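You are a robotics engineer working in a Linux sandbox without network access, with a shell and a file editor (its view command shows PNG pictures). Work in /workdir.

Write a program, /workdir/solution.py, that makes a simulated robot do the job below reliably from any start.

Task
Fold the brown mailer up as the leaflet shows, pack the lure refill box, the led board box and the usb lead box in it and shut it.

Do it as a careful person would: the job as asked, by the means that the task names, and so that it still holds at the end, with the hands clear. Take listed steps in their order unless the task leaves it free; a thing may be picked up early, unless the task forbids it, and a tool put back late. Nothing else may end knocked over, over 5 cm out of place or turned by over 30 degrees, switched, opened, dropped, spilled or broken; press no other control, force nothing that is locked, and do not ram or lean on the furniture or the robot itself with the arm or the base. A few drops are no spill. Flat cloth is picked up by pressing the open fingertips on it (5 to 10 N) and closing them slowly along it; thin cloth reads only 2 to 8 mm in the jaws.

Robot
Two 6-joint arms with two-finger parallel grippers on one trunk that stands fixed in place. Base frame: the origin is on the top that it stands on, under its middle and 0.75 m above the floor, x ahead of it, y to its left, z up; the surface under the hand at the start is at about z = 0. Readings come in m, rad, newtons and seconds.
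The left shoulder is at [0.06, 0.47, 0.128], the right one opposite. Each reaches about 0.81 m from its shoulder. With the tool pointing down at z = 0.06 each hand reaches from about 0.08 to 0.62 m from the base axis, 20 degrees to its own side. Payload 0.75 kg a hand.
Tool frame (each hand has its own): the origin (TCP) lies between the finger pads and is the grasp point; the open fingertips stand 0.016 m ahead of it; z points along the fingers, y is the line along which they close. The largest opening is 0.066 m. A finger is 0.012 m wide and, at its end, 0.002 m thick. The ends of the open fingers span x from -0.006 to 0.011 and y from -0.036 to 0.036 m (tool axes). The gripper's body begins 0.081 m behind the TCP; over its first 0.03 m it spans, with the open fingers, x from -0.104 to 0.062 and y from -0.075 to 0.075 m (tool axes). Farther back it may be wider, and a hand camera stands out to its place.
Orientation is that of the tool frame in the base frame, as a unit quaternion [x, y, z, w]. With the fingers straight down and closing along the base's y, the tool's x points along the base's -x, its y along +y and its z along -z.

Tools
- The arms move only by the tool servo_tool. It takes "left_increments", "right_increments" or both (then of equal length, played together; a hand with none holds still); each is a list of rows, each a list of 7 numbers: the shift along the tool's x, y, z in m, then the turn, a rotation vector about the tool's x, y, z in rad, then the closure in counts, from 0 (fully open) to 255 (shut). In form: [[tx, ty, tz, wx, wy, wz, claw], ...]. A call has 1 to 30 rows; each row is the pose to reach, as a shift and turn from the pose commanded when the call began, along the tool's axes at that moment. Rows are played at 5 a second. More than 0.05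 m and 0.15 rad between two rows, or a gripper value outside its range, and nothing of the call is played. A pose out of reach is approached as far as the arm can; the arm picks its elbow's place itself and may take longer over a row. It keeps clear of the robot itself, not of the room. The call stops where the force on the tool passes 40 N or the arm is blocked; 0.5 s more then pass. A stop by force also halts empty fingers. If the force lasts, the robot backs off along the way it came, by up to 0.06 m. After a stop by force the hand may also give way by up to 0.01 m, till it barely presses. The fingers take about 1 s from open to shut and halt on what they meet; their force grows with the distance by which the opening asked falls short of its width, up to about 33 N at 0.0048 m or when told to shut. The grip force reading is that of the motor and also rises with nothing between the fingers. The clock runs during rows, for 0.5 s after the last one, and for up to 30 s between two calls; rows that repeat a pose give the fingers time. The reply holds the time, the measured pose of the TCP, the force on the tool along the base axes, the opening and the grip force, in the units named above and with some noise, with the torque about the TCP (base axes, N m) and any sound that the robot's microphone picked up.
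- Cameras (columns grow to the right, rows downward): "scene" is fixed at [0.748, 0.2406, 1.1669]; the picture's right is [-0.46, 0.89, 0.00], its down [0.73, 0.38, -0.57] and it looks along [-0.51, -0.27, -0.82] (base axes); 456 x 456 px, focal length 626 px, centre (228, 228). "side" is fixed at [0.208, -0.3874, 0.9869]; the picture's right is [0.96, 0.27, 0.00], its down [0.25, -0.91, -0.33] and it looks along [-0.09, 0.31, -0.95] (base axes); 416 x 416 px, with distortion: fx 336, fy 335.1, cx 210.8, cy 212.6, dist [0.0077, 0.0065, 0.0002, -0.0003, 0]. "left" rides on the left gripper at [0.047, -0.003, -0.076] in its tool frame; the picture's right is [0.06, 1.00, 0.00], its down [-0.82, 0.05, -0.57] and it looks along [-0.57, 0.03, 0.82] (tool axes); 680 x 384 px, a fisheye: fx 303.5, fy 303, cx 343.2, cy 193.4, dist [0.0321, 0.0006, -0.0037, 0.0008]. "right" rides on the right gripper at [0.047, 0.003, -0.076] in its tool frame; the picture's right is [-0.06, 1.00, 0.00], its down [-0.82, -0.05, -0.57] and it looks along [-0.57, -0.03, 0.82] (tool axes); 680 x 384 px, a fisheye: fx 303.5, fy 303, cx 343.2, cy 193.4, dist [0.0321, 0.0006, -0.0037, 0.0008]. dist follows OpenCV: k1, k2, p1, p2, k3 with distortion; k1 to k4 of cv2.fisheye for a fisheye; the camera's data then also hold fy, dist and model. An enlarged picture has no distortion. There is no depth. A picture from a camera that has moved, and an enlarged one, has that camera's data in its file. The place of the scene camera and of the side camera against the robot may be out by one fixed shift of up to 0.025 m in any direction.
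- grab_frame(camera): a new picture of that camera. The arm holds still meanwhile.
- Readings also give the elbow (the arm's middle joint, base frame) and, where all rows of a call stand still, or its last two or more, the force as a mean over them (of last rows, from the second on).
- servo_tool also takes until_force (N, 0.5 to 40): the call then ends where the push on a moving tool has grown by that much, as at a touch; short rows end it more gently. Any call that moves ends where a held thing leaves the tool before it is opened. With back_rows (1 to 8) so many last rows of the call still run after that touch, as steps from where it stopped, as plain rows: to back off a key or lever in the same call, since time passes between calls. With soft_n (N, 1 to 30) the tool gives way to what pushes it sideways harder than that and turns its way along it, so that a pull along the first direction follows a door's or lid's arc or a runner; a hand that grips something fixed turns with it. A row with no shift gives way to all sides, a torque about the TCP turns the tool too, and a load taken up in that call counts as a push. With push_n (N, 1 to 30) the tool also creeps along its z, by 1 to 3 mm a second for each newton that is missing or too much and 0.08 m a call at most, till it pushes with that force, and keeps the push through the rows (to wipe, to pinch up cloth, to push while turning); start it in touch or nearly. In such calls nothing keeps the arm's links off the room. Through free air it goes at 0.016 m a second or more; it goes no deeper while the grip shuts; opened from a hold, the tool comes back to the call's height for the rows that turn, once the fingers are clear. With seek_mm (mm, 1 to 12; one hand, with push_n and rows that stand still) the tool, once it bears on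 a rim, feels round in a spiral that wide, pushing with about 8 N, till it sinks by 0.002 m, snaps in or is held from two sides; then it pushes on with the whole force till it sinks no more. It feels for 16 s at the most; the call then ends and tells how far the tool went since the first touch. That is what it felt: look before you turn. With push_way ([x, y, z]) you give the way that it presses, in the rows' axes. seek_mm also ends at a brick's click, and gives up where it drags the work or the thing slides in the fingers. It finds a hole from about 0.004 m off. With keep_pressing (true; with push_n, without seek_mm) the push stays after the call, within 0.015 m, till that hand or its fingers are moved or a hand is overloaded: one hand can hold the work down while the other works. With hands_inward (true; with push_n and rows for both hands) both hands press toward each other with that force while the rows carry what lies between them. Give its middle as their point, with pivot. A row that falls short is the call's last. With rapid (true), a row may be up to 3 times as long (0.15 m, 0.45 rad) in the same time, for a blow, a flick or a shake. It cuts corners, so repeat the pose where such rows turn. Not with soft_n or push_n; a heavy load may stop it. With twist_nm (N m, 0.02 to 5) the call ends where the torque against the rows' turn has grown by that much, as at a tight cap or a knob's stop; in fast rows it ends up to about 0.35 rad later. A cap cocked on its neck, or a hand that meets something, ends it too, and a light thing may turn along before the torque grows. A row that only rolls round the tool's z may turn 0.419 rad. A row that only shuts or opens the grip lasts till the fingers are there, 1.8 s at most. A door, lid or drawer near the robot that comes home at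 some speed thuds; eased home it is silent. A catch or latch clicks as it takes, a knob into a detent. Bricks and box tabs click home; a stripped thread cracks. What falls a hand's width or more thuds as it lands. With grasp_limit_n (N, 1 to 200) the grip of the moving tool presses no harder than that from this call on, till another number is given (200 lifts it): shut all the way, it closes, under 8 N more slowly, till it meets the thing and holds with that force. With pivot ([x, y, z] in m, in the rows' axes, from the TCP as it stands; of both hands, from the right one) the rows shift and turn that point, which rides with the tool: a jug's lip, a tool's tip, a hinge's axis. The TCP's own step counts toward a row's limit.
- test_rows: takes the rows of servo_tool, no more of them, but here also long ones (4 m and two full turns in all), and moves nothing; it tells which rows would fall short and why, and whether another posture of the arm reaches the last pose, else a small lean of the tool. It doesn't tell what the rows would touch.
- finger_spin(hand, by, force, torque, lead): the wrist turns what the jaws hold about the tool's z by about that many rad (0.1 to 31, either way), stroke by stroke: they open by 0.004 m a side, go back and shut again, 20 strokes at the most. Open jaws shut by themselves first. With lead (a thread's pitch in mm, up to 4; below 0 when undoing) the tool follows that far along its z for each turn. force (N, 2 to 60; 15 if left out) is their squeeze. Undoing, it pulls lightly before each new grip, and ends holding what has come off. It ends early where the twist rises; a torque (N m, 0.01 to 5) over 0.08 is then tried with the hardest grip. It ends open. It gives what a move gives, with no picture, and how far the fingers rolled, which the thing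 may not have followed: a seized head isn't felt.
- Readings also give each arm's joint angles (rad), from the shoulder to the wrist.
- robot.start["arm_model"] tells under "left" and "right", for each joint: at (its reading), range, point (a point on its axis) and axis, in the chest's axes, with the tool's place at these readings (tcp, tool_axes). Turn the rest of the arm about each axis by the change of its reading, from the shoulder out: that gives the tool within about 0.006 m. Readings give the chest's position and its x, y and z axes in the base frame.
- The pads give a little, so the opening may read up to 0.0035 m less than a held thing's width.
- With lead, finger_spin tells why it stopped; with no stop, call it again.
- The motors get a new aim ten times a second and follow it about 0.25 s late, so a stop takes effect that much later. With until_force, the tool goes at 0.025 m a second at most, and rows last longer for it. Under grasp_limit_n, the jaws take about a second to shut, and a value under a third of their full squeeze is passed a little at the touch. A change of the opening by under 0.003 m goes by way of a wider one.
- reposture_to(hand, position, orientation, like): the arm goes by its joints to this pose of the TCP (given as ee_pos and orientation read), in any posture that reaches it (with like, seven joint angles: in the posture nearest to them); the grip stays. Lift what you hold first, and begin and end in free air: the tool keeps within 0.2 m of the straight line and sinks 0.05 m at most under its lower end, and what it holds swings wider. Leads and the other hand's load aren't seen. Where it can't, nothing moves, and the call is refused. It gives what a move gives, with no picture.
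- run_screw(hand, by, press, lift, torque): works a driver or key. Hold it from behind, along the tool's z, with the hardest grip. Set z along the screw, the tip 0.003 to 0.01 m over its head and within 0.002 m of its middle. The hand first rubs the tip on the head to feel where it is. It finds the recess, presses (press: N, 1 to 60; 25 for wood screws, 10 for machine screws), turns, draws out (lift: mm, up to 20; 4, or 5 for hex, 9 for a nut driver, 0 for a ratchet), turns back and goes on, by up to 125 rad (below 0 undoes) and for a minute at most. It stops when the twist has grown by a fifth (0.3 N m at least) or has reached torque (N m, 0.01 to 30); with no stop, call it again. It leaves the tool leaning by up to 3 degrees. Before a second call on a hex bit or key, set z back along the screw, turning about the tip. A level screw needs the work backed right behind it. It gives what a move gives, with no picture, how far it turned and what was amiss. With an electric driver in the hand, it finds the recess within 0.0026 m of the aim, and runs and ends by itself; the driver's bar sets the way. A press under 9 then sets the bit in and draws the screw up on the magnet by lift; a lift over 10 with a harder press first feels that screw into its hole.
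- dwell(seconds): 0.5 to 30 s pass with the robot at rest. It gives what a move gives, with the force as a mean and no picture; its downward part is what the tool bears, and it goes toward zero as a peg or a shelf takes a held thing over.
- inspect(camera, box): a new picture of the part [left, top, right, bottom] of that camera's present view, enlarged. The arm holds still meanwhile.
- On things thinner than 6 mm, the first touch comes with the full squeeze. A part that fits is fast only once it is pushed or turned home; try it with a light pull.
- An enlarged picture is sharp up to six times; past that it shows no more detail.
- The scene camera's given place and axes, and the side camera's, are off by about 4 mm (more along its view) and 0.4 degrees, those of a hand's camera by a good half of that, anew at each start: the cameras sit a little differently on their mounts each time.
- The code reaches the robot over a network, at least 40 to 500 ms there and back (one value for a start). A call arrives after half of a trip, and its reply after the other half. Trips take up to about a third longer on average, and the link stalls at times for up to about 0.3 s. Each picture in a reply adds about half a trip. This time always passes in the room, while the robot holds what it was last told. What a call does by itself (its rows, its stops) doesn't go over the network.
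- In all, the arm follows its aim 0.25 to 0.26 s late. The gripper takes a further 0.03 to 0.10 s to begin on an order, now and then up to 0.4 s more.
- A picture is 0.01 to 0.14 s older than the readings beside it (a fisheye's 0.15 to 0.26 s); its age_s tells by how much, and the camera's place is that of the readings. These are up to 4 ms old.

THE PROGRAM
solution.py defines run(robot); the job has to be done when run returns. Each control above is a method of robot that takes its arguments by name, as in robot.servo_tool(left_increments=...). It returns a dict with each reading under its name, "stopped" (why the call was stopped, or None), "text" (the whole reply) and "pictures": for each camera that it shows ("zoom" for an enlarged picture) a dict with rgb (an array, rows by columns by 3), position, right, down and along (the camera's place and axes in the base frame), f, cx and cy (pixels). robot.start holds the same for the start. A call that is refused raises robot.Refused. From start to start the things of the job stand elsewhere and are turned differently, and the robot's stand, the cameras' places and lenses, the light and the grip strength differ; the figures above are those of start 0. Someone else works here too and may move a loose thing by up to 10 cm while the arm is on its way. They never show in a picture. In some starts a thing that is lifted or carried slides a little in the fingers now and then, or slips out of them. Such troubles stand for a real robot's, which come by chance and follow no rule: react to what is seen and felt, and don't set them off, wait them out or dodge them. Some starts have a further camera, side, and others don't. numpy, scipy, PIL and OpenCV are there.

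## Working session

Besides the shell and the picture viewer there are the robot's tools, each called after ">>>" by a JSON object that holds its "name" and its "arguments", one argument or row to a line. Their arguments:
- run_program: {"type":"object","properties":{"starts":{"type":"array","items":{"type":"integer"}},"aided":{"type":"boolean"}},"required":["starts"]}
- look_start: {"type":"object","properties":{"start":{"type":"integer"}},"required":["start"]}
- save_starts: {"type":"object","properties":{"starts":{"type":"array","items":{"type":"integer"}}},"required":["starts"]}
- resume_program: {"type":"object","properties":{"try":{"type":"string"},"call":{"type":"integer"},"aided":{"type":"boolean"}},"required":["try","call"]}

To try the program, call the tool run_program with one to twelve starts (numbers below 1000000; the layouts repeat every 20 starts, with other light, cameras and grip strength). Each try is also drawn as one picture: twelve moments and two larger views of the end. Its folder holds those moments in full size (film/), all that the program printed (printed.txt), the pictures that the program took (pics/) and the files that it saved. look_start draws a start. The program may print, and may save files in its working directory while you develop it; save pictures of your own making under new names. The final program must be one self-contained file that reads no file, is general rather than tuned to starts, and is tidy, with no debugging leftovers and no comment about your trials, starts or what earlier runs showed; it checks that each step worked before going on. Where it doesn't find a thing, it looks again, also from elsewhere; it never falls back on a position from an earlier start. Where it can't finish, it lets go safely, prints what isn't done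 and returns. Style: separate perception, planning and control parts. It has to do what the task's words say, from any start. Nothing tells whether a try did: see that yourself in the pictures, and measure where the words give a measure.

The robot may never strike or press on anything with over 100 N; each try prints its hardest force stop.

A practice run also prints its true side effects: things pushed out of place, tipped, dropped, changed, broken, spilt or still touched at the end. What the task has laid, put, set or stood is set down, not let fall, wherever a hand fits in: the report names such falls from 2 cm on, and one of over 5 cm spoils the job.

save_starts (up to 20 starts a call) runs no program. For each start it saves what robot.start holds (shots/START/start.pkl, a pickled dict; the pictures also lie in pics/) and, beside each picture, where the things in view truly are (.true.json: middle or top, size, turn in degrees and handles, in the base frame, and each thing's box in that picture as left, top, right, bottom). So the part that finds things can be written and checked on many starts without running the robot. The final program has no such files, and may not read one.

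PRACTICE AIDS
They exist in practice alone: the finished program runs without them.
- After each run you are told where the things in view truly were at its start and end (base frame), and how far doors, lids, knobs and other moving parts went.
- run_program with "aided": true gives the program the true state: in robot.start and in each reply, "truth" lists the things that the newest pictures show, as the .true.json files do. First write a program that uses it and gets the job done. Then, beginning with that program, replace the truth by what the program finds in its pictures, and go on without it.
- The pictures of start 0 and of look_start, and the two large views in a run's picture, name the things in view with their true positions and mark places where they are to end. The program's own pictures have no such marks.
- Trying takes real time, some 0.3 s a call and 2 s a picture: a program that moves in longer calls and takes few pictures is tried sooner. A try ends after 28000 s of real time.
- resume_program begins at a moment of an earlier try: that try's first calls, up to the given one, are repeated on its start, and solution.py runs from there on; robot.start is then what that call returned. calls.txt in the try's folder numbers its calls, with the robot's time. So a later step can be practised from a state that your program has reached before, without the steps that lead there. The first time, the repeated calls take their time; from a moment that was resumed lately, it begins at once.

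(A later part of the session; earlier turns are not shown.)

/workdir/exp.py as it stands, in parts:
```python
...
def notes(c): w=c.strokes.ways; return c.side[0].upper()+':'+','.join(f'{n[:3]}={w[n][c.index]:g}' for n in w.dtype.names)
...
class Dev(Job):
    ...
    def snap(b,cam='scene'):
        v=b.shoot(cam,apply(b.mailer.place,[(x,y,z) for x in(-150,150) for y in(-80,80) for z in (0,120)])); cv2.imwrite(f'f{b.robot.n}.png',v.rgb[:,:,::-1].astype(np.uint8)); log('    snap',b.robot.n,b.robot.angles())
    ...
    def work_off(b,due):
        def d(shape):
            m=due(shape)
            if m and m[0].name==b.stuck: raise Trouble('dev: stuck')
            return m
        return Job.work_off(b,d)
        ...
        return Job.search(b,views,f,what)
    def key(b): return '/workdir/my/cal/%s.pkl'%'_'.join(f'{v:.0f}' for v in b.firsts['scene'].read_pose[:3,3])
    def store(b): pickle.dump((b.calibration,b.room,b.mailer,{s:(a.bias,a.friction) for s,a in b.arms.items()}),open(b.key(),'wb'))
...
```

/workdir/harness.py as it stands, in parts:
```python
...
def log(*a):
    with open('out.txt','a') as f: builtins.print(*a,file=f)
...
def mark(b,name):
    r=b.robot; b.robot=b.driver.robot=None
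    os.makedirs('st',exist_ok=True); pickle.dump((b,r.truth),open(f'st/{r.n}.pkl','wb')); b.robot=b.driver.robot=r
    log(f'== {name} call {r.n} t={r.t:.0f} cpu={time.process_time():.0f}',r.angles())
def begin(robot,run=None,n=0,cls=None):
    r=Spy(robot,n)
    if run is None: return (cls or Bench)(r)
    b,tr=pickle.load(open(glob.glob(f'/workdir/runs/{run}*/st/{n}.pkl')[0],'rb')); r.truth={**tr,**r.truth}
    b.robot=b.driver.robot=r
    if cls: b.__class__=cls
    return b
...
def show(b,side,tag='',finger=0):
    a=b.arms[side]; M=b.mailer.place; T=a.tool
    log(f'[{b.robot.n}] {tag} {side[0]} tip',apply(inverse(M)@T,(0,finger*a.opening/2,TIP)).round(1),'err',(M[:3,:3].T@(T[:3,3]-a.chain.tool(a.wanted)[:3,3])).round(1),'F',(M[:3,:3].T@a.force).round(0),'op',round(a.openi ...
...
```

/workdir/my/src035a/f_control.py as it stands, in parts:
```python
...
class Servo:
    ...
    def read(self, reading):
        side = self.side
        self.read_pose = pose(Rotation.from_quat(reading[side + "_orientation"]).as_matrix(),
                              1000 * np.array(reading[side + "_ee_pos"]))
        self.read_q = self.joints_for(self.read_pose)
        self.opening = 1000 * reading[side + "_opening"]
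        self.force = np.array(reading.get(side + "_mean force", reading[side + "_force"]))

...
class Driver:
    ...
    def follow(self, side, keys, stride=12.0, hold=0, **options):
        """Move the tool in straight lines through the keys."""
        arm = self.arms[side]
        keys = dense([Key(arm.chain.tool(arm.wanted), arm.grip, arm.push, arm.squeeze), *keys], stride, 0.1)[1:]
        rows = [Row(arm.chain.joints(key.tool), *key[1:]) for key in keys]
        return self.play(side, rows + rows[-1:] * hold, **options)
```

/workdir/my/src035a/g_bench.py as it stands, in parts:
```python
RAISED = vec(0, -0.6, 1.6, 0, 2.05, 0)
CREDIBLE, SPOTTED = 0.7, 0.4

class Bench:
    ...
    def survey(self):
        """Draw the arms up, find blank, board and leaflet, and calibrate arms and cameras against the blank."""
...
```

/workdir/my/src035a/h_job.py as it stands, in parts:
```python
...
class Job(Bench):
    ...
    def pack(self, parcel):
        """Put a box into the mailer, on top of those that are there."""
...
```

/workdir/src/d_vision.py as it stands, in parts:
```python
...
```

```bash
cd /workdir; cat src/e_strokes.py | head -330
```

```text
# ---- Strokes: what a hand does to the mailer, laid out in the mailer's own frame ----

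TUCKED = 66


class Shape:
    """The mailer folded in some way, in its own frame."""

    def __init__(self, folds, place=np.eye(4)):
        self.folds, self.place = folds, place
        self.frames = Mailer(place, folds).frames()

    def degrees(self, name):
        return float(np.degrees(self.folds[name]))

    def but(self, changes):
        """The same with some creases at other angles, given in degrees."""
        return Shape({**self.folds, **{name: rad(angle) for name, angle in changes.items()}}, self.place)

    def rocked(self, s, degrees):
        """The same tilted so that side s goes up, with its lowest point just off the table."""
        tilt = pose(turn(-s * rad(degrees) * Y))
        return Shape(self.folds, pose(p=(5 - apply(tilt, card_points(self.frames))[:, 2].min()) * Z) @ tilt)

    def toward(self, changes, count):
        """The shapes on the way from this one to those changes."""
        return [self.but({name: (1 - share) * self.degrees(name) + share * angle for name, angle in changes.items()})
                for share in np.linspace(0, 1, count)]

    def at(self, name, reach, along, depth=0.0):
        """Points given from a panel's hinge: toward its end, along the hinge, and off its middle plane (inward)."""
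        panel = PANELS[name]
        return apply(self.frames[name], panel.hinge + scaled(reach, panel.outward) + scaled(along, panel.axis) + scaled(depth, Z))

    def way(self, name, direction):
        return self.frames[name][:3, :3] @ direction

    def cloud(self):
        """Points on the card and their panels; of what lies flat only a few, sunk out of the fingertips' way."""
        points = card_points(self.frames)
        raised = points[:, 2] > 6
        return (np.vstack([points[raised], points[~raised][::40] - 9 * Z]),
                np.append(CARD_PANELS[raised], CARD_PANELS[~raised][::40]))

    def behind(self, names, R, reach, along, opening=0.0, finger=0, gap=0.0):
        """Where a fingertip is when it just touches the first panel's outer face there, or its flank any of the panels."""
        normal, spot = self.way(names[0], Z), self.at(names[0], reach, along, -CARD / 2)
        rim = np.vstack([apply(self.frames[name], EDGES.point[EDGES.panel == NAMES.index(name)] - CARD / 2 * Z) for name in names])
        local = ((rim - spot[..., None, :]) @ R + finger_end(opening, finger)[..., None, :]).astype(np.float32)
        depth = tip_extent(R, normal)
        for normals, offsets in list(zip(PIECE_NORMALS, piece_offsets(opening)))[:len(FINGERS):2]:
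            slope = (normal @ R @ normals.T).astype(np.float32).T[..., None] + 1e-9
            passes = (offsets.astype(np.float32)[:, None, None] - np.moveaxis(local @ normals.T.astype(np.float32), -1, 0)) / slope
            enters, leaves = np.where(slope < 0, passes, -np.inf).max(0), np.where(slope > 0, passes, np.inf).min(0)
            depth = np.maximum(depth, np.where(enters < leaves, leaves, 0).max(-1))
        return spot - scaled(depth + gap, normal)


Phase = namedtuple("Phase", "leg shape opening force squeeze touching")


class Strokes:
    """Many ways to do one thing: the phases are common to all, the tool's poses differ."""

    MARGINS = vec(*[2] * len(FINGERS), *[8] * len(PALM))

    def __init__(self, touches, ways, costs, grip=(200, 200), wait=0):
        """grip limits the jaws' force as they take hold, and afterward; wait is how many seconds the crease is held."""
        self.touches, self.ways, self.costs = np.array([name in touches for name in NAMES]), ways, costs
        self.grip, self.wait = grip, wait
        self.phases, self.poses, self.verdicts = [], [], {}

    def add(self, leg, shape, R, point, opening, finger=0, force=NO_FORCE, squeeze=0.0, touching=True):
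        """A phase with the end of one finger's pad (finger -1 or 1, 0 for between both) at the point."""
        self.poses.append(stack_poses(R, point - (R @ finger_end(opening, finger)[..., None])[..., 0]))
        self.phases.append(Phase(leg, shape, opening, force, squeeze, touching))

    def tools(self):
        return np.stack(self.poses, 1)

    def openings(self):
        return vec(*(phase.opening for phase in self.phases))

    def above_table(self):
        lows = np.min([hand_lows(tools, phase.opening) for tools, phase in zip(self.poses, self.phases)], 0)
        return (lows[:, :len(FINGERS)].min(1) > -2.5) & (lows[:, len(FINGERS):].min(1) > 8)

    def clears(self, index, cloud=None):
        """Whether the hand keeps off all card but what its fingers are to touch."""
        for tool, phase in list(zip(self.tools[index], self.phases))[::-1]:
            points, panels = cloud or phase.shape.cloud
            gaps = hand_distances(tool, phase.opening, points)
            if phase.touching:
                gaps[:len(FINGERS), self.touches[panels]] = np.inf
            if (gaps.min(1) < self.MARGINS).any():
                return False
        return True

    def sound(self, index):
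        if index not in self.verdicts:
            self.verdicts[index] = self.above_table[index] and self.clears(index)
        return self.verdicts[index]

    def swept(self, count=None):
        """The card in all shapes that it takes during the first so many phases."""
        clouds = [shape.cloud for shape in {id(phase.shape): phase.shape for phase in self.phases[:count]}.values()]
        points, panels = (np.concatenate(part) for part in zip(*clouds))
        kept = np.unique(np.round(points / 7) @ vec(1, 1e3, 1e6), return_index=True)[1]
        return points[kept], panels[kept]

    def holding(self):
        """The phase in which a holding hand stays while the other works."""
        return [max(i for i, phase in enumerate(self.phases) if phase.leg in ("grip", "down"))]

    def shape_after(self, leg):
        return [phase.shape for phase in self.phases if phase.leg == leg][-1]

    def keys(self, index, place, *legs):
        return [Key(place @ tool, phase.opening, place[:3, :3] @ phase.force, phase.squeeze)
                for tool, phase in zip(self.tools[index], self.phases) if phase.leg in legs]


def combinations(**options):
    """All combinations of the options, as a record array."""
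    return np.rec.fromarrays([grid.ravel() for grid in np.meshgrid(*options.values())], names=list(options))


def finger_end(opening, finger):
    return vec(TIP_X, 0, TIP) + scaled(finger * opening / 2, Y)


def leaning(outward, out, aside, flip):
    """Tools that close along `outward` and lean that way by `out` and along the crease by `aside` degrees."""
    out, aside = rad(out), rad(aside)
    up = scaled(np.cos(aside), scaled(np.cos(out), Z) + scaled(np.sin(out), outward)) + scaled(np.sin(aside), np.cross(outward, Z))
    closing = scaled(flip, scaled(np.cos(out), outward) - scaled(np.sin(out), Z))
    return np.stack([np.cross(up, closing), closing, -up], -1)


def pointing(azimuth, lean, roll):
    """Tools whose hand leans toward the azimuth; all in degrees."""
    return spin(2, rad(azimuth)) @ spin(1, rad(lean)) @ spin(2, rad(roll)) @ np.diag([-1.0, 1, -1])


def tip_extent(R, direction):
    """How far the shut fingers' end stands out from its middle in a direction."""
    return np.abs(direction @ R) @ vec(6, 2.3, 0)


def settled(degrees):
    """About where a crease comes to rest after being folded so far."""
    return max(0.62 * degrees - 8, 0)


def stand_on(strokes, shape, R, anvil, opening, height, press):
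    """The phases in which the inner fingertip comes straight down on the card from a height."""
    inner = -strokes.ways.flip
    strokes.add("hover", shape, R, anvil + height * Z, opening, inner)
    strokes.add("near", shape, R, anvil + 4 * Z, opening, inner)
    strokes.add("set", shape, R, anvil, opening, inner, press / 5)
    strokes.add("set", shape, R, anvil, opening, inner, press)


def feel_for_edge(strokes, shape, outward, R, anvil, opening, press):
    """The same for flat card: the outer fingertip slides over the table till it shoves the card's edge along."""
    ways = strokes.ways
    steep, edge = leaning(outward, 9, ways.aside, ways.flip), anvil + opening * outward - CARD * Z
    for leg, beyond, height, force in (("hover", 12, 16, 0), ("near", 12, 4, 0), ("set", 12, 0, 3), ("set", 4, 0, 3), ("set", -3, 0, 3)):
        strokes.add(leg, shape, steep, edge + beyond * outward + height * Z, opening, ways.flip, -force * Z)
    strokes.add("set", shape, R, anvil, opening, -ways.flip, press / 3)
    strokes.add("set", shape, R, anvil, opening, -ways.flip, press)


def on_card(panel, ways, reach):
    """Where a fingertip stands on the flat card, so far from a panel's hinge."""
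    return panel.hinge + scaled(ways.along, panel.axis) + reach * panel.outward + scaled(CARD / 2 + 6 * np.abs(np.sin(rad(ways.aside))), Z)


def scissors(shape, name, places, lean, grip):
    """One fingertip stands on a panel's crease while the other grips its end; then the hand rolls over.

    A flat panel is taken gently, and gripped harder once the hand's weight is on the inner finger; the hand drags
    the card a little, so that the table's friction keeps it against the outer finger.
    A panel that already stands steeply slides up the finger as the jaws shut, till it is pinched.
    """
    panel, start, press = PANELS[name], shape.degrees(name), -15 * Z
    touches = [name, panel.parent] + [("inner", name[1])] * (name[0] == "top")
    length = panel.length + sum(PANELS[more].length for more in touches[2:])
    flat, steep = start < 6, start > 32
    seat = length - OPEN if flat and length > 60 else max(length * np.cos(rad(start)) - 59.5, -0.8)
    after = shape.but({name: settled(lean + (78 if steep else start))})

    def span(lead):
        return max(length * (np.cos(rad(lead)) - 0.15 * np.sin(rad(lead)) * (not flat)) - seat, 2)

    def add(leg, angle, drag=0.0):
        lead = start + (90 - start) * steep * angle / lean
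        turned, rolled = shape.but({name: lead + angle}), turn(panel.axis * rad(angle)) @ R
        point = anvil + 2.3 * np.sin(rad(angle)) * Z
        strokes.add(leg, turned, rolled, point, span(lead), inner, press - drag * flat * panel.outward, 12)
        return turned, rolled, point, span(lead)

    ways = combinations(along=places, aside=(-32, -16, 0, 16, 32), flip=(-1, 1))
    strokes = Strokes(touches, ways, np.abs(ways.aside) / 40, grip=(6.5 if flat else grip, grip))
    R, inner = leaning(panel.outward, 2.0 * flat, ways.aside, ways.flip), -ways.flip
    anvil = on_card(panel, ways, seat - 6 * flat)
    if flat:
        feel_for_edge(strokes, shape, panel.outward, R, anvil, span(0), press)
        for angle, drag in [(0, 0)] * 4 + [(2, 3), (4, 6)]:
            add("grip", angle, drag)
        for angle in (4, 4, 8, 12, 17):
            add("fold", angle, 6)
    else:
        stand_on(strokes, shape, R, anvil, min(span(start) + 22, 65), 14 + length * np.sin(rad(start)), press)
        add("grip", 0)
        add("fold", lean / 3)
    add("fold", lean * 2 / 3)
    turned, R, point, opening = add("fold", lean)
    strokes.add("open", turned, R, point, opening, inner, press / 3)
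    strokes.add("open", turned, R, point, OPEN, inner, press / 3)
    strokes.add("leave", after, R, point + 3 * Z, OPEN, inner)
    strokes.add("leave", after, R, point + 10 * Z - (50 if steep else 25) * R[..., 2], OPEN, inner)
    return strokes


def cracks(shape, name, places, angle):
    """Like a nutcracker: one fingertip stands well inside a raised wall, the other presses the wall down toward it."""
    panel, start, press, lean = PANELS[name], shape.degrees(name), -15 * Z, 32
    inside = min(58 - panel.length * np.cos(rad(start)), 44)
    ways = combinations(along=places, aside=(-32, -16, 0, 16, 32), flip=(-1, 1))
    strokes = Strokes([name, panel.parent], ways, np.abs(ways.aside) / 40, wait=10)
    after = shape.but({name: settled(angle) + 2})

    def span(wall, hand):
        wall, between = rad(wall), rad(wall - hand)
        at_tip = (inside * np.sin(wall) + CARD / 2) / np.sin(between)
        at_end = inside * np.cos(rad(hand)) + panel.length * (np.cos(between) - 0.14 * np.sin(between))
        return min(max(at_tip, at_end), 65)

    def add(leg, shape, hand, opening, **more):
        strokes.add(leg, shape, leaning(panel.outward, -hand, ways.aside, ways.flip), anvil, opening, -ways.flip, **more)

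    anvil = on_card(panel, ways, -inside)
    stand_on(strokes, shape, leaning(panel.outward, 0, ways.aside, ways.flip), anvil, 65, 77, press)
    for wall, hand in ((max(start, 85), lean / 2), (100, lean), (125, lean), (angle, lean)):
        add("fold", shape.but({name: wall}), hand, span(wall, hand), force=press, squeeze=3.0 * (wall > 100))
    add("open", shape.but({name: 125}), lean, span(125, lean), force=press / 2)
    add("open", after, lean, 65, force=press / 4)
    add("leave", after, 10, 65, force=press / 8)
    anvil = anvil + 75 * Z
    add("leave", after, 10, 65)
    return strokes


def pinches(shape, name, places, course, asides=range(-45, 46, 15)):
    """Pinch a panel's end and lead it through a course of legs, shapes and forces."""
    panel, depth, wide = PANELS[name], 20, 26.0
    ways = combinations(along=places, aside=asides, flip=(-1, 1))
    strokes = Strokes([name], ways, np.abs(ways.aside) / 60)
    held, reach = leaning(panel.outward, 90, ways.aside, ways.flip), panel.length - depth
    R, spot = shape.way(name, held), shape.at(name, reach, ways.along)
    strokes.add("hover", shape, R, spot - scaled(depth - 2 + 26 / np.cos(rad(ways.aside)), R[..., 2]), wide, touching=False)
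    strokes.add("near", shape, R, spot, wide)
    for leg, led, force in [("grip", shape, NO_FORCE), *course]:
        R, spot = led.way(name, held), led.at(name, reach, ways.along)
        strokes.add(leg, led, R, spot, CARD, force=force, squeeze=9)
    strokes.add("open", led, R, spot, wide + 10)
    strokes.add("leave", led, R, spot - 45 * R[..., 2], wide + 10)
    return strokes


def slip_under(strokes, shape, R, tip, outward):
    """The phases in which the shut fingers come down beside flat card, and go in under it once it is rocked up."""
    strokes.add("hover", shape, R, tip + 40 * outward + 20 * Z, 0, touching=False)
    strokes.add("near", shape, R, tip + 32 * outward, 0, touching=False)


def pushes(shape, crease, angle, names, spots, leans, wait=0, lifted=None):
    """Fold a crease to an angle by pushing on the first of the named panels from behind with the shut fingers.

    spots gives the fingertips' place on the panel (reach, along) for angles of the crease.
    Where the panel lies flat, lifted is the shape in which it rests on the fingers at first.
    """
    first, name = lifted or shape, names[0]
    start, hinge = first.degrees(crease), shape.way(crease, PANELS[crease].axis)
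    way, after = first.toward({crease: angle}, 8), shape.but({crease: max(settled(angle - 6), start)})
    ways = combinations(azimuth=range(0, 360, 15), lean=leans, roll=range(0, 360, 45), follow=(0, 0.25, 0.5))

    def turned(pushed):
        follow = Rotation.from_rotvec(scaled(ways.follow * rad(pushed.degrees(crease) - start), hinge)).as_matrix()
        return follow @ pointing(ways.azimuth, ways.lean, ways.roll)

    def spot(pushed):
        return [np.interp(pushed.degrees(crease), list(spots), part) for part in zip(*spots.values())]

    fingers = np.array([turned(pushed)[..., 2] for pushed in way])
    facing = np.array([z @ pushed.way(name, Z) for z, pushed in zip(fingers, way)])
    outward = np.sign(spot(first)[1]) * shape.way(name, PANELS[name].axis)
    from_side = len(names) > 1
    apt = (facing[-1] > -0.25) & (fingers[0] @ outward < -0.5) if from_side else facing.min(0) > -0.3
    apt &= fingers.max(0)[:, 2] < -0.2
    ways, facing = ways[apt], facing[[-1] if from_side else [0, -1]][:, apt]
    strokes = Strokes(names, ways, ways.lean / 200 + ways.follow / 4 + 0.5 * ramp(facing, 0.3, -0.3).sum(0), wait=wait)

    def tips(pushed, gap=0.0):
        return turned(pushed), pushed.behind(names, turned(pushed), *spot(pushed), gap=gap)

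    def add(leg, pushed, gap=0.0, back=0.0):
        R, tip = tips(pushed, gap)
        strokes.add(leg, pushed, R, tip - back * R[..., 2], 0, touching=not gap)

    if lifted:
        slip_under(strokes, shape, *tips(lifted), outward)
        add("near", lifted)
    else:
        add("hover", shape, 9, 35)
        add("near", shape, 9)
    for pushed in way[1:]:
        add("fold", pushed)
    for pushed in way[-2::-1]:
        if pushed.folds[crease] > after.folds[crease]:
            add("back", pushed)
    add("back", after, 12)
```

```bash
cd /workdir; cat src/e_strokes.py | tail -n +331
```

```text
    add("leave", after, 14, 35)
    return strokes


def rolls(shape, s, lifted=None):
    """Raise a side wall and roll its inner wall in: one finger pushes the inner wall round, the other backs the outer.

    The push comes close to the inner wall's root, so that the top strip's crease gives first and the strip caps the ears.
    """
    outer, top, inner, ears = ("outer", s), ("top", s), ("inner", s), [("front ear", s), ("back ear", s)]
    first = lifted or shape
    start, bent = first.degrees(outer), first.degrees(top) + first.degrees(inner)
    ways = combinations(along=(-24, -12, 0, 12, 24), aside=(-30, -20, -10, 0, 10, 20, 30), flip=(-1, 1))
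    strokes = Strokes([outer, top, inner, *ears], ways, np.abs(ways.aside) / 50 + np.abs(ways.along) / 100)

    def tips(raised, rolled, lean, reach, gap=0.0):
        strip = np.interp(rolled, (bent, max(bent + 1, 102)), (first.degrees(top), 90))
        now = shape.but({outer: raised, top: strip, inner: rolled - strip, **dict.fromkeys(ears if raised > 80 else (), 90)})
        R = leaning(s * X, lean, ways.aside, ways.flip)
        tip, outward = now.behind([inner], R, reach, ways.along, gap=gap), now.way(inner, s * X)
        return now, R, tip + scaled(np.maximum(tip_extent(R, Z) + 4 - tip[:, 2], 0) / max(outward[2], 0.3), outward)

    def add(leg, raised, rolled, lean, reach, opening=None, gap=0.0, back=0.0):
        now, R, tip = tips(raised, rolled, lean, reach, gap)
        if opening is None:
            opening = min((OUTER_X + 2.5 - np.median(s * tip[:, 0])) / np.cos(rad(lean)), OPEN)
        strokes.add(leg, now, R, tip - back * R[..., 2], opening, -ways.flip, touching=not gap)
        return now, R

    reach = np.interp(start + bent, (35, 70), (42, 34))
    if lifted:
        slip_under(strokes, shape, *tips(start, bent, 46, reach)[1:], s * X)
        add("near", start, bent, 46, reach, 0)
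    else:
        add("hover", start, bent, 46, reach, 0, gap=4, back=30)
        add("near", start, bent, 46, reach, 0, gap=4)
    for raised, opening in zip(np.linspace(start, 90, 6)[1:], (0, 0, 15, 40, 55)):
        add("fold", raised, bent + 6, 48 - raised / 12, 40 - raised / 5.5, opening)
    for rolled, opening in zip(np.linspace(bent + 6, max(bent + 12, 98), 4)[1:], (55, 50, None)):
        add("fold", 90, rolled, 42 - rolled / 12, 24, opening)
    add("fold", 90, 112, 24, 28)
    add("finish", 90, 130, 15, 36)
    add("finish", 90, 148, 6, 42)
    done, R = add("finish", 90, 165, 0, 44)
    done = done.but({top: 90, inner: 90})
    middle = done.at(outer, 21, ways.along, (TOP_X - INNER_X) / -2)
    strokes.add("finish", done, R, middle, 10, squeeze=10)
    strokes.add("open", done, R, middle, 30)
    strokes.add("open", done, R, middle + 14 * s * X + 6 * Z, OPEN)
    strokes.add("leave", done, R, middle + 14 * s * X + 62 * Z, OPEN)
    return strokes


def presses(shape, xs, ys, push=16.0, leans=(0, 16, 32, 46), turns=range(0, 360, 45), level=CARD):
    """Hold the mailer by pressing the shut fingers on card that lies flat, or on top of a side wall."""
    ways = combinations(x=xs, y=ys, azimuth=range(0, 360, 30), lean=leans, roll=turns)
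    ways = ways[(ways.lean > 0) | (ways.azimuth == 0)]
    strokes = Strokes([(part, s) for part in ("outer", "top", "inner") for s in SIDES] * (level > CARD), ways, ways.lean / 80)
    R = pointing(ways.azimuth, ways.lean, ways.roll)
    tip = np.column_stack([ways.x, ways.y, level + tip_extent(R, Z)])
    strokes.add("hover", shape, R, tip + 12 * Z - 25 * R[..., 2], 0)
    strokes.add("near", shape, R, tip + 5 * Z, 0)
    strokes.add("set", shape, R, tip, 0, force=-push / 5 * Z)
    strokes.add("grip", shape, R, tip, 0, force=-push * Z)
    strokes.add("leave", shape, R, tip + 5 * Z, 0)
    strokes.add("leave", shape, R, tip + 12 * Z - 25 * R[..., 2], 0)
    return strokes


def backstops(shape):
    """Keep the mailer from sliding back by standing both open fingertips against its back wall."""
    ways = combinations(x=(-30, 0, 30), lean=(44, 50, 56), flip=(-1, 1))
    strokes = Strokes(["back"], ways, np.abs(ways.x) / 100)
    R = leaning(X, 0, -ways.lean, ways.flip)
    tips = shape.at("back", 45, ways.x, -CARD / 2) + scaled(tip_extent(R, Y), Y)
    for leg, gap, back in (("hover", 10, 30), ("near", 6, 0), ("grip", -1.5, 0), ("leave", 10, 30)):
        strokes.add(leg, shape, R, tips + gap * Y - back * R[..., 2], OPEN)
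    return strokes


def clasps(shape, s, angle):
    """Fold a wing onto the lid: one finger pushes it round, the other goes behind the lid, and the jaws close on both."""
    wing, reach, along = ("wing", s), 40, -s * (LID_Y + 50)
    start, rest = shape.degrees(wing), settled(angle) + 4
    ways = combinations(aside=(0, 15, 30, 45), swing=(0, 14, 28), flip=(-1, 1))
    strokes = Strokes([wing, "lid"], ways, np.abs(ways.aside - 20) / 80 + ways.swing / 60, wait=10)

    def add(leg, folded, gap=0.0, back=0.0):
        now, out = shape.but({wing: folded}), np.interp(folded, (0, 120, 160), (112, 96, 88))
        R = shape.way("lid", leaning(s * X, out + ways.swing * ramp(folded, 90, 0), -s * ways.aside, ways.flip))
        tip = now.behind([wing], R, reach, along, gap=gap) if folded < 125 else now.at(wing, reach, along, -CARD / 2)
        height = reach * np.sin(rad(folded)) + CARD
        opening = ramp(folded, 25, 60) * (height + 12 * ramp(folded, 125, 95) + gap)
        strokes.add(leg, now, R, tip - back * R[..., 2], opening, -ways.flip, squeeze=1.5 * (folded > 125), touching=not gap)

    add("hover", start, 9, 40)
    add("near", start, 9)
    for folded in (15, 30, 45, 60, 80, 100, 120, 140):
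        if folded > start + 5:
            add("fold", folded)
    add("fold", angle)
    for folded in (140, 120):
        add("back", folded)
    add("back", rest, 8)
    add("leave", rest, 10, 40)
    return strokes


def lid_angle(shape):
    """How far the lid has come down from upright, in degrees."""
    return shape.degrees("back") + shape.degrees("lid") - 90


def closes(shape, extra):
    """Bring the lid down by its tuck flap, with one fingertip leading the flap in behind the front wall.

    The other fingertip then takes over on the lid and presses it home.
    """
    ways = combinations(along=(-30, 0, 30), aside=(-30, -15, 0, 15, 30), flip=(-1, 1))
    strokes = Strokes(["tuck", "lid", "front"], ways, np.abs(ways.aside) / 50 + np.abs(ways.along) / 100, wait=20)
    first, bent = lid_angle(shape), shape.degrees("tuck")

    def add(leg, name, lid, tuck, lean, push=0.0, gap=0.0):
        now = shape.but({"lid": lid + 90 - shape.degrees("back"), "tuck": tuck})
        R, normal = leaning(-Y, lean, ways.aside, ways.flip), now.way(name, Z)
        reach, finger = (36, ways.flip) if name == "tuck" else (62, -ways.flip)
        tip = now.at(name, reach, ways.along, -CARD / 2) - scaled(6 * np.abs(normal @ R)[:, 0], normal)
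        strokes.add(leg, now, R, tip + gap * Z, 60, finger, push * normal)

    if first < TUCKED:
        add("hover", "tuck", first, bent, 0, gap=45)
        add("near", "tuck", first, bent, 0, gap=9)
        for lid, tuck, lean in ((first + 10, bent + 20, 0), (25, 90, 0), (38, 106 + extra, 5), (50, 116 + extra, 12),
                                (60, 119 + extra, 20), (67, 115 + extra, 24)):
            add("fold", "tuck", max(lid, min(first + 8, 52)), max(tuck, bent + 20), lean, 4)
        add("fold", "lid", 68, 104, 10, 2)
    else:
        add("hover", "lid", first, bent, -8, gap=35)
        add("near", "lid", first, bent, -8, gap=6)
    for lid, lean, push in ((76, 0, 4), (84, -8, 6), (91, -8, 9 + extra / 2)):
        if lid > first:
            add("fold", "lid", lid, 92, lean, push)
    add("open", "lid", 90, 90, -8, gap=4)
    add("leave", "lid", 90, 90, -8, gap=50)
    return strokes


GRASPS = combinations(aside=range(14, 39, 3), flip=(-1, 1))


def picks(parcel, grasps):
    """Lift a small box by its long sides; laid out in that box's frame."""
    strokes = Strokes([], grasps, np.abs(grasps.aside - 20) / 20 + (grasps.flip < 0), grip=(15, 15))
    R, tips = leaning(X, 0, grasps.aside, grasps.flip), 5 * Z
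    for leg, back, ahead in (("hover", 85, 32), ("near", 28, 0), ("set", 0, 0)):
        strokes.add(leg, None, R, tips + R @ vec(ahead, 0, -back), OPEN)
    for leg, back in (("grip", 0), ("leave", 85)):
        strokes.add(leg, None, R, tips - back * R[..., 2], parcel.size[0], squeeze=OPEN)
    return strokes


def stows(shape, parcel, level, grasps):
    """Set a small box down in the middle of the mailer, which is filled up to a level. The lid may give way a little."""
    strokes = Strokes([], grasps, np.zeros(len(grasps)))
    R, tips = leaning(X, 0, grasps.aside, grasps.flip), vec(0, 6, level + 5)
    shape, above = shape.but({"lid": 83 - shape.degrees("back")}), WALL + 28 - level
    for leg, height in (("hover", above), ("near", 10), ("set", -1.5)):
        strokes.add(leg, shape, R, tips + height * Z, parcel.size[0], squeeze=OPEN)
    for leg, height in (("open", 0), ("leave", above)):
        strokes.add(leg, shape, R, tips + height * Z, OPEN)
    return strokes


# ---- Which arm plays which stroke, and where the mailer has to stand for it ----

class Choice(namedtuple("Choice", "cost side strokes index joints")):
    def keys(self, place, *legs):
        return self.strokes.keys(self.index, place, *legs)


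Plan = namedtuple("Plan", "cost work hold")


def comfort(q):
    """The cost of playing each row of postures; infinite where the arm cannot."""
    room = joint_room(q).min(-1)
    smooth = np.abs(np.diff(q, axis=-2)).max((-1, -2), initial=0) < 1.3
    cramped = ramp(q[..., 2].max(-1), 2.2, 2.6)
    return np.where((room > 0) & smooth, 2 * ramp(room, 0.45, 0) ** 2 + ramp(q[..., 4].min(-1), 0.8, 0.2) + 1.5 * cramped, np.inf)


class Step:
    """The strokes that would do one step, and the holds of which the other hand has to take one."""

    def __init__(self, strokes, holds=None, sides=tuple(SHOULDERS)):
        self.strokes, self.holds, self.sides = strokes, holds, sides
        self.held = len(list(itertools.takewhile(lambda phase: phase.leg != "finish", strokes.phases)))
        self.swept = strokes.swept()
        first = strokes.phases[0].shape.frames
        moves = [any(np.abs(phase.shape.frames[name] - first[name]).max() > 0.01 for phase in strokes.phases) for name in NAMES]
        self.moving = self.swept[0][np.array(moves)[self.swept[1]] & (self.swept[0][:, 2] > 0)]
        if holds and any(phase.leg == "rock" for phase in holds.phases):
            points = holds.shape_after("rock").cloud[0]
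            self.moving = np.vstack([self.moving, points[points[:, 2] > 0]])
        self.hold_clears = functools.cache(lambda index: holds.above_table[index] and holds.clears(index, self.swept))

    @staticmethod
    def playable(strokes, chain, place):
        indices = np.flatnonzero(strokes.above_table)
        q = chain.joints(place @ strokes.tools[indices])
        costs = comfort(q) + strokes.costs[indices]
        for i in np.argsort(costs)[:np.isfinite(costs).sum()]:
            yield Choice(costs[i], chain.side, strokes, indices[i], q[i])

    def room_left(self, room, places):
        """How far the moving card stays from the fixed things, and the fingertips from the table's rim."""
        tips = self.strokes.tools[0] @ vec(0, 0, TIP, 1)
        spots = np.vstack([PANELS["floor"].outline, tips[tips[:, 2] < 12, :2]])
        return np.minimum(room.card_gap(places, self.moving), room.support(places, spots) + 20)

    def choose(self, chains, room, place, margin=0):
        """The best stroke and arm for it with the mailer at this place, and a hold that keeps out of its way."""
        def free(choice):
            return room.arm_gap(chains[choice.side], choice.joints, choice.strokes.openings, coarse=True).min() > 10 + margin

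        if self.room_left(room, place[None])[0] < -3:
            return None
        options = heapq.merge(*(self.playable(self.strokes, chains[side], place) for side in self.sides), key=lambda c: c.cost)
        grips, best = {}, None
        for work in itertools.islice((c for c in options if self.strokes.sound(c.index) and free(c)), 10):
            if self.holds is None:
                return Plan(work.cost, work, None)
            if best and work.cost > best.work.cost + 0.3:
                break
            other = OTHER[work.side]
            if other not in grips:
                grips[other] = (c for c in self.playable(self.holds, chains[other], place) if self.hold_clears(c.index) and free(c))
            grips[other], holds = itertools.tee(grips[other])
            body = Body(chains[work.side], work.joints[:self.held], self.strokes.openings[:self.held])
            for hold in itertools.islice(holds, 120):
                if best and work.cost + hold.cost > best.cost:
                    break
                if body.gaps(Body(chains[other], hold.joints[self.holds.holding], self.holds.openings[self.holds.holding])).min() > 26 + margin:
                    best = Plan(work.cost + hold.cost, work, hold)
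        return best

    def promise(self, chains, places):
        """For many places at once, about what the step would cost there if only the arms' reach counted."""
        def least(strokes, good, phases):
            if strokes is None:
                return dict.fromkeys(chains, 0)
            order = np.random.default_rng(0).permutation(np.flatnonzero(strokes.above_table))
            picked = list(itertools.islice(filter(good, order), 30))
            tools = strokes.tools[picked][:, phases]
            return {side: np.concatenate([
                (comfort(chain.joints(part[:, None, None] @ tools)[..., None, :]).max(-1) + strokes.costs[picked]).min(-1, initial=np.inf)
                for part in np.array_split(places, len(places) // 200 + 1)]) for side, chain in chains.items()}

        last = max(i for i, phase in enumerate(self.strokes.phases) if phase.leg in ("fold", "finish", "set"))
        works, holds = least(self.strokes, self.strokes.sound, [1, (1 + last) // 2, last]), least(self.holds, self.hold_clears, [2])
        return np.min([works[side] + holds[OTHER[side]] for side in self.sides], 0)


class Stowing(Step):
    """A step for the arm that has to fetch a box first, for which it needs room beside the mailer."""

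    def __init__(self, strokes, side, source):
        super().__init__(strokes, sides=[side])
        self.source = source

    def room_left(self, room, places):
        spots = (np.linalg.inv(places) @ self.source)[:, :2, 3]
        needed = np.where(self.swept[0][::5, 2] > WALL + 10, 150, 75)
        return (cdist(spots, self.swept[0][::5, :2]) - needed).min(1)
```

```bash
cd /workdir; grep -n "PARCELS" -A4 src/d_vision.py | head -20; sed -i 's/CREDIBLE, SPOTTED = 0.7, 0.4/CREDIBLE, SPOTTED = 0.7, 0.5/' src/g_bench.py
python3 - <<'E'
import re
s=open('exp.py').read()
s=s.replace("    def key(b):","""    def tp(b,parcel):
        t=b.robot.truth.get(parcel.name); return t and (vec(*t['centre'])*1000).round(1).tolist()+[round(t['yaw']),'age',b.robot.n-t['n']]
    def locate(b,parcel,near):
        n=b.robot.n; r=Job.locate(b,parcel,near); log('  locate',parcel.name,xyt(r),r[2,3].round(1),'calls',b.robot.n-n,'true',b.tp(parcel)); return r
    def fetch(b,parcel,pick,planned):
        r=Job.fetch(b,parcel,pick,planned); log(f'  [{b.robot.n}] fetch',notes(pick),None if r is None else xyt(r),'op',round(b.arms[pick.side].opening,1),'true',b.tp(parcel)); return r
    def set_down(b,side,down,opened):
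        b.driver.follow(side, down, 8, hold=1); show(b,side,'down'); b.snap()
        b.arms[side].loaded = False
        b.driver.follow(side, opened, 14); b.snap()
    def key(b):""")
open('exp.py','w').write(s)
E
cat > solution.py <<'E'
import sys; sys.path.insert(0,'/workdir')
from exp import *
@guarded
def run(robot):
    b=begin(robot,cls=Dev); b.snaps=True; b.survey(); mark(b,'cal')
    b.work_off(b.agenda.walls)
    for p in PARCELS: b.pack(p); mark(b,p.name)
    b.work_off(b.agenda.lid)
E
pkill -f mock.py; cat my/a.txt | tail -3
```

```text
383:PARCELS = [Parcel("lure refill box", vec(46, 75, 16), vec(-0.25, 0.97)),
384-           Parcel("led board box", vec(50, 70, 16), vec(-0.65, -0.76)),
385-           Parcel("usb lead box", vec(42, 80, 17), vec(-0.99, 0.12))]
386-
387-
4 ok [ 369. -110.   72.] slides 6 sim 651 cpu 41 0.3 0.4 0.4 0.4 0.2 0.6 1.7 0.9 0.7 0.9 1.5 0.5 |4| 1.1 1.1 1.1 |4| 0.2 0.1 0.7 0.2
5 ok [ 191.   17. -119.] slides 11 sim 784 cpu 55 0.0 0.5 0.5 0.0 0.4 0.8 0.5 0.4 0.7 0.9 0.2 1.1 |7| 0.0 0.0 0.0 |8| 0.1 0.1 0.8 1.9
6 ok [ 203. -206.  -28.] slides 8 sim 737 cpu 28 0.0 0.8 0.8 0.1 0.2 0.9 0.4 0.4 0.7 0.9 0.2 1.1 |5| 0.0 0.0 0.0 |6| 0.2 0.1 0.9 1.4
```

>>> {"name": "run_program", "arguments": {
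  "starts": [8,4],
  "aided": true
}}

```text
start 8: the program ran to its end; ended at 346 s after 139 calls; force stops 0; side effects: none; picture: runs/036_start8/film.png
truly, at the start (base frame, m): brown mailer middle [0.206, -0.016, 0.002], turned -109.0 degrees; lure refill box middle [0.133, -0.321, 0.02], turned -94.0 degrees; brown mailer inside top [0.21, -0.018, 0.003], turned -109.0 degrees; led board box middle [0.221, -0.322, 0.02], turned -91.0 degrees; usb lead box middle [0.309, -0.322, 0.021], turned -87.0 degrees; spares board middle [0.221, -0.322, 0.006], turned -91.0 degrees; brown mailer right lid wing middle [0.338, -0.172, 0.002], turned to 0.0 degrees (shut 90.0, open 0.0); brown mailer right back ear middle [0.251, -0.153, 0.002], turned to 0.0 degrees (shut 90.0, open 0.0); brown mailer right inner wall middle [0.143, -0.2, 0.002], turned to 0.0 degrees (shut 90.0, open 0.0); brown mailer left inner wall middle [0.269, 0.167, 0.002], turned to 0.0 degrees (shut 90.0, open 0.0); brown mailer right wall top middle [0.154, -0.168, 0.002], turned to 0.0 degrees (shut 90.0, open 0.0); brown mailer right outer wall middle [0.166, -0.135, 0.002], turned to -0.0 degrees (shut 90.0, open 0.0); brown mailer left wall top middle [0.258, 0.135, 0.002], turned to 0.0 degrees (shut 90.0, open 0.0); brown mailer lid middle [0.371, -0.073, 0.002], turned to -0.0 degrees (shut 90.0, open 0.0); brown mailer tuck flap middle [0.449, -0.099, 0.002], turned to -0.0 degrees (shut 90.0, open 0.0); brown mailer back wall middle [0.29, -0.045, 0.002], turned to -0.0 degrees (shut 90.0, open 0.0)
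truly, at the end (base frame, m): brown mailer middle [0.249, -0.005, 0.002], turned -104.0 degrees; lure refill box middle [0.133, -0.321, 0.02], turned -94.0 degrees; brown mailer inside top [0.253, -0.006, 0.003], turned -104.0 degrees; led board box middle [0.221, -0.322, 0.02], turned -91.0 degrees; usb lead box middle [0.309, -0.322, 0.021], turned -87.0 degrees; brown mailer front wall middle [0.191, 0.01, 0.033], turned to 84.1 degrees (shut 90.0, open 0.0); brown mailer right front ear middle [0.163, -0.102, 0.031], turned to -0.8 degrees (shut 90.0, open 0.0); brown mailer right outer wall middle [0.218, -0.126, 0.002], turned to 0.2 degrees (shut 90.0, open 0.0); brown mailer right wall top middle [0.21, -0.16, 0.002], turned to -0.1 degrees (shut 90.0, open 0.0); brown mailer left front ear middle [0.22, 0.121, 0.031], turned to -0.8 degrees (shut 90.0, open 0.0); brown mailer back wall middle [0.335, -0.027, 0.002], turned to 0.1 degrees (shut 90.0, open 0.0); brown mailer right inner wall middle [0.201, -0.193, 0.002], turned to -0.1 degrees (shut 90.0, open 0.0); brown mailer right back ear middle [0.305, -0.138, 0.002], turned to 0.2 degrees (shut 90.0, open 0.0); brown mailer left outer wall middle [0.28, 0.116, 0.002], turned to 0.0 degrees (shut 90.0, open 0.0); brown mailer left wall top middle [0.289, 0.15, 0.002], turned to 0.6 degrees (shut 90.0, open 0.0); brown mailer left back ear middle [0.362, 0.085, 0.002], turned to 0.5 degrees (shut 90.0, open 0.0)
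truly, parts that move: brown mailer right lid wing turns from 90 (shut) to 0 (open) degrees: 0 at the start, 0 to 7.6 on the way, 4.9 at the end; brown mailer right back ear turns from 90 (shut) to 0 (open) degrees: 0 at the start, 0 to 0.2 on the way, 0.2 at the end; brown mailer right inner wall turns from 90 (shut) to 0 (open) degrees: 0 at the start, -0.1 to 0 on the way, -0.1 at the end; brown mailer left inner wall turns from 90 (shut) to 0 (open) degrees: 0 at the start, 0 to 0.9 on the way, 0.8 at the end; brown mailer right wall top turns from 90 (shut) to 0 (open) degrees: 0 at the start, -0.1 to 0 on the way, -0.1 at the end; brown mailer right outer wall turns from 90 (shut) to 0 (open) degrees: -0 at the start, -0 to 2.5 on the way, 0.2 at the end; brown mailer left wall top turns from 90 (shut) to 0 (open) degrees: 0 at the start, 0 to 1.1 on the way, 0.6 at the end; brown mailer lid turns from 90 (shut) to 0 (open) degrees: -0 at the start, -0.8 to 3.2 on the way, -0.5 at the end

start 4: the program ran to its end; ended at 359 s after 153 calls; force stops 0; side effects: none; picture: runs/036_start4/film.png
truly, at the start (base frame, m): brown mailer middle [0.269, -0.15, 0.002], turned 112.0 degrees; lure refill box middle [0.355, 0.206, 0.02], turned 37.0 degrees; brown mailer inside top [0.265, -0.152, 0.003], turned 112.0 degrees; led board box middle [0.298, 0.272, 0.02], turned 40.0 degrees; usb lead box middle [0.241, 0.339, 0.021], turned 44.0 degrees; brown mailer front wall middle [0.35, -0.117, 0.002], turned to 0.0 degrees (shut 90.0, open 0.0); brown mailer right front ear middle [0.305, -0.011, 0.002], turned to -0.0 degrees (shut 90.0, open 0.0); brown mailer right outer wall middle [0.221, -0.035, 0.002], turned to -0.0 degrees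 (shut 90.0, open 0.0); brown mailer right wall top middle [0.208, -0.002, 0.002], turned to 0.0 degrees (shut 90.0, open 0.0); brown mailer left front ear middle [0.392, -0.224, 0.002], turned to -0.0 degrees (shut 90.0, open 0.0); brown mailer right inner wall middle [0.195, 0.029, 0.002], turned to 0.0 degrees (shut 90.0, open 0.0); brown mailer right back ear middle [0.145, -0.077, 0.002], turned to 0.0 degrees (shut 90.0, open 0.0); brown mailer back wall middle [0.187, -0.184, 0.002], turned to -0.0 degrees (shut 90.0, open 0.0); brown mailer left outer wall middle [0.316, -0.266, 0.002], turned to -0.0 degrees (shut 90.0, open 0.0); brown mailer left wall top middle [0.329, -0.298, 0.002], turned to 0.0 degrees (shut 90.0, open 0.0); spares board middle [0.298, 0.272, 0.006], turned 40.0 degrees
truly, at the end (base frame, m): brown mailer middle [0.298, -0.091, 0.002], turned 162.0 degrees; lure refill box middle [0.355, 0.206, 0.02], turned 37.0 degrees; brown mailer inside top [0.297, -0.095, 0.003], turned 162.0 degrees; led board box middle [0.298, 0.272, 0.02], turned 40.0 degrees; usb lead box middle [0.241, 0.339, 0.021], turned 44.0 degrees; brown mailer front wall middle [0.318, -0.026, 0.031], turned to 69.1 degrees (shut 90.0, open 0.0); brown mailer right front ear middle [0.209, 0.008, 0.029], turned to -1.5 degrees (shut 90.0, open 0.0); brown mailer left lid wing middle [0.345, -0.289, 0.002], turned to 1.3 degrees (shut 90.0, open 0.0); brown mailer right outer wall middle [0.179, -0.053, 0.002], turned to 0.2 degrees (shut 90.0, open 0.0); brown mailer left back ear middle [0.381, -0.208, 0.002], turned to 0.2 degrees (shut 90.0, open 0.0); brown mailer right wall top middle [0.145, -0.043, 0.002], turned to 0.8 degrees (shut 90.0, open 0.0);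 brown mailer lid middle [0.245, -0.257, 0.002], turned to -0.3 degrees (shut 90.0, open 0.0); brown mailer tuck flap middle [0.22, -0.336, 0.002], turned to 0.5 degrees (shut 90.0, open 0.0); brown mailer left front ear middle [0.428, -0.061, 0.029], turned to -1.3 degrees (shut 90.0, open 0.0); brown mailer right inner wall middle [0.113, -0.033, 0.003], turned to 0.6 degrees (shut 90.0, open 0.0); brown mailer right back ear middle [0.162, -0.139, 0.002], turned to 0.9 degrees (shut 90.0, open 0.0)
truly, parts that move: brown mailer front wall turns from 90 (shut) to 0 (open) degrees: 0 at the start, 0 to 138.6 on the way, 69.1 at the end; brown mailer right front ear turns from 90 (shut) to 0 (open) degrees: -0 at the start, -7.3 to -0 on the way, -1.5 at the end; brown mailer right outer wall turns from 90 (shut) to 0 (open) degrees: -0 at the start, -0 to 2.6 on the way, 0.2 at the end; brown mailer right wall top turns from 90 (shut) to 0 (open) degrees: 0 at the start, 0 to 1.3 on the way, 0.8 at the end; brown mailer left front ear turns from 90 (shut) to 0 (open) degrees: -0 at the start, -7.3 to -0 on the way, -1.3 at the end; brown mailer right inner wall turns from 90 (shut) to 0 (open) degrees: 0 at the start, 0 to 1 on the way, 0.6 at the end; brown mailer right back ear turns from 90 (shut) to 0 (open) degrees: 0 at the start, 0 to 1.2 on the way, 0.9 at the end; brown mailer back wall turns from 90 (shut) to 0 (open) degrees: -0 at the start, -0.2 to 4.8 on the way, 4.2 at the end
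```

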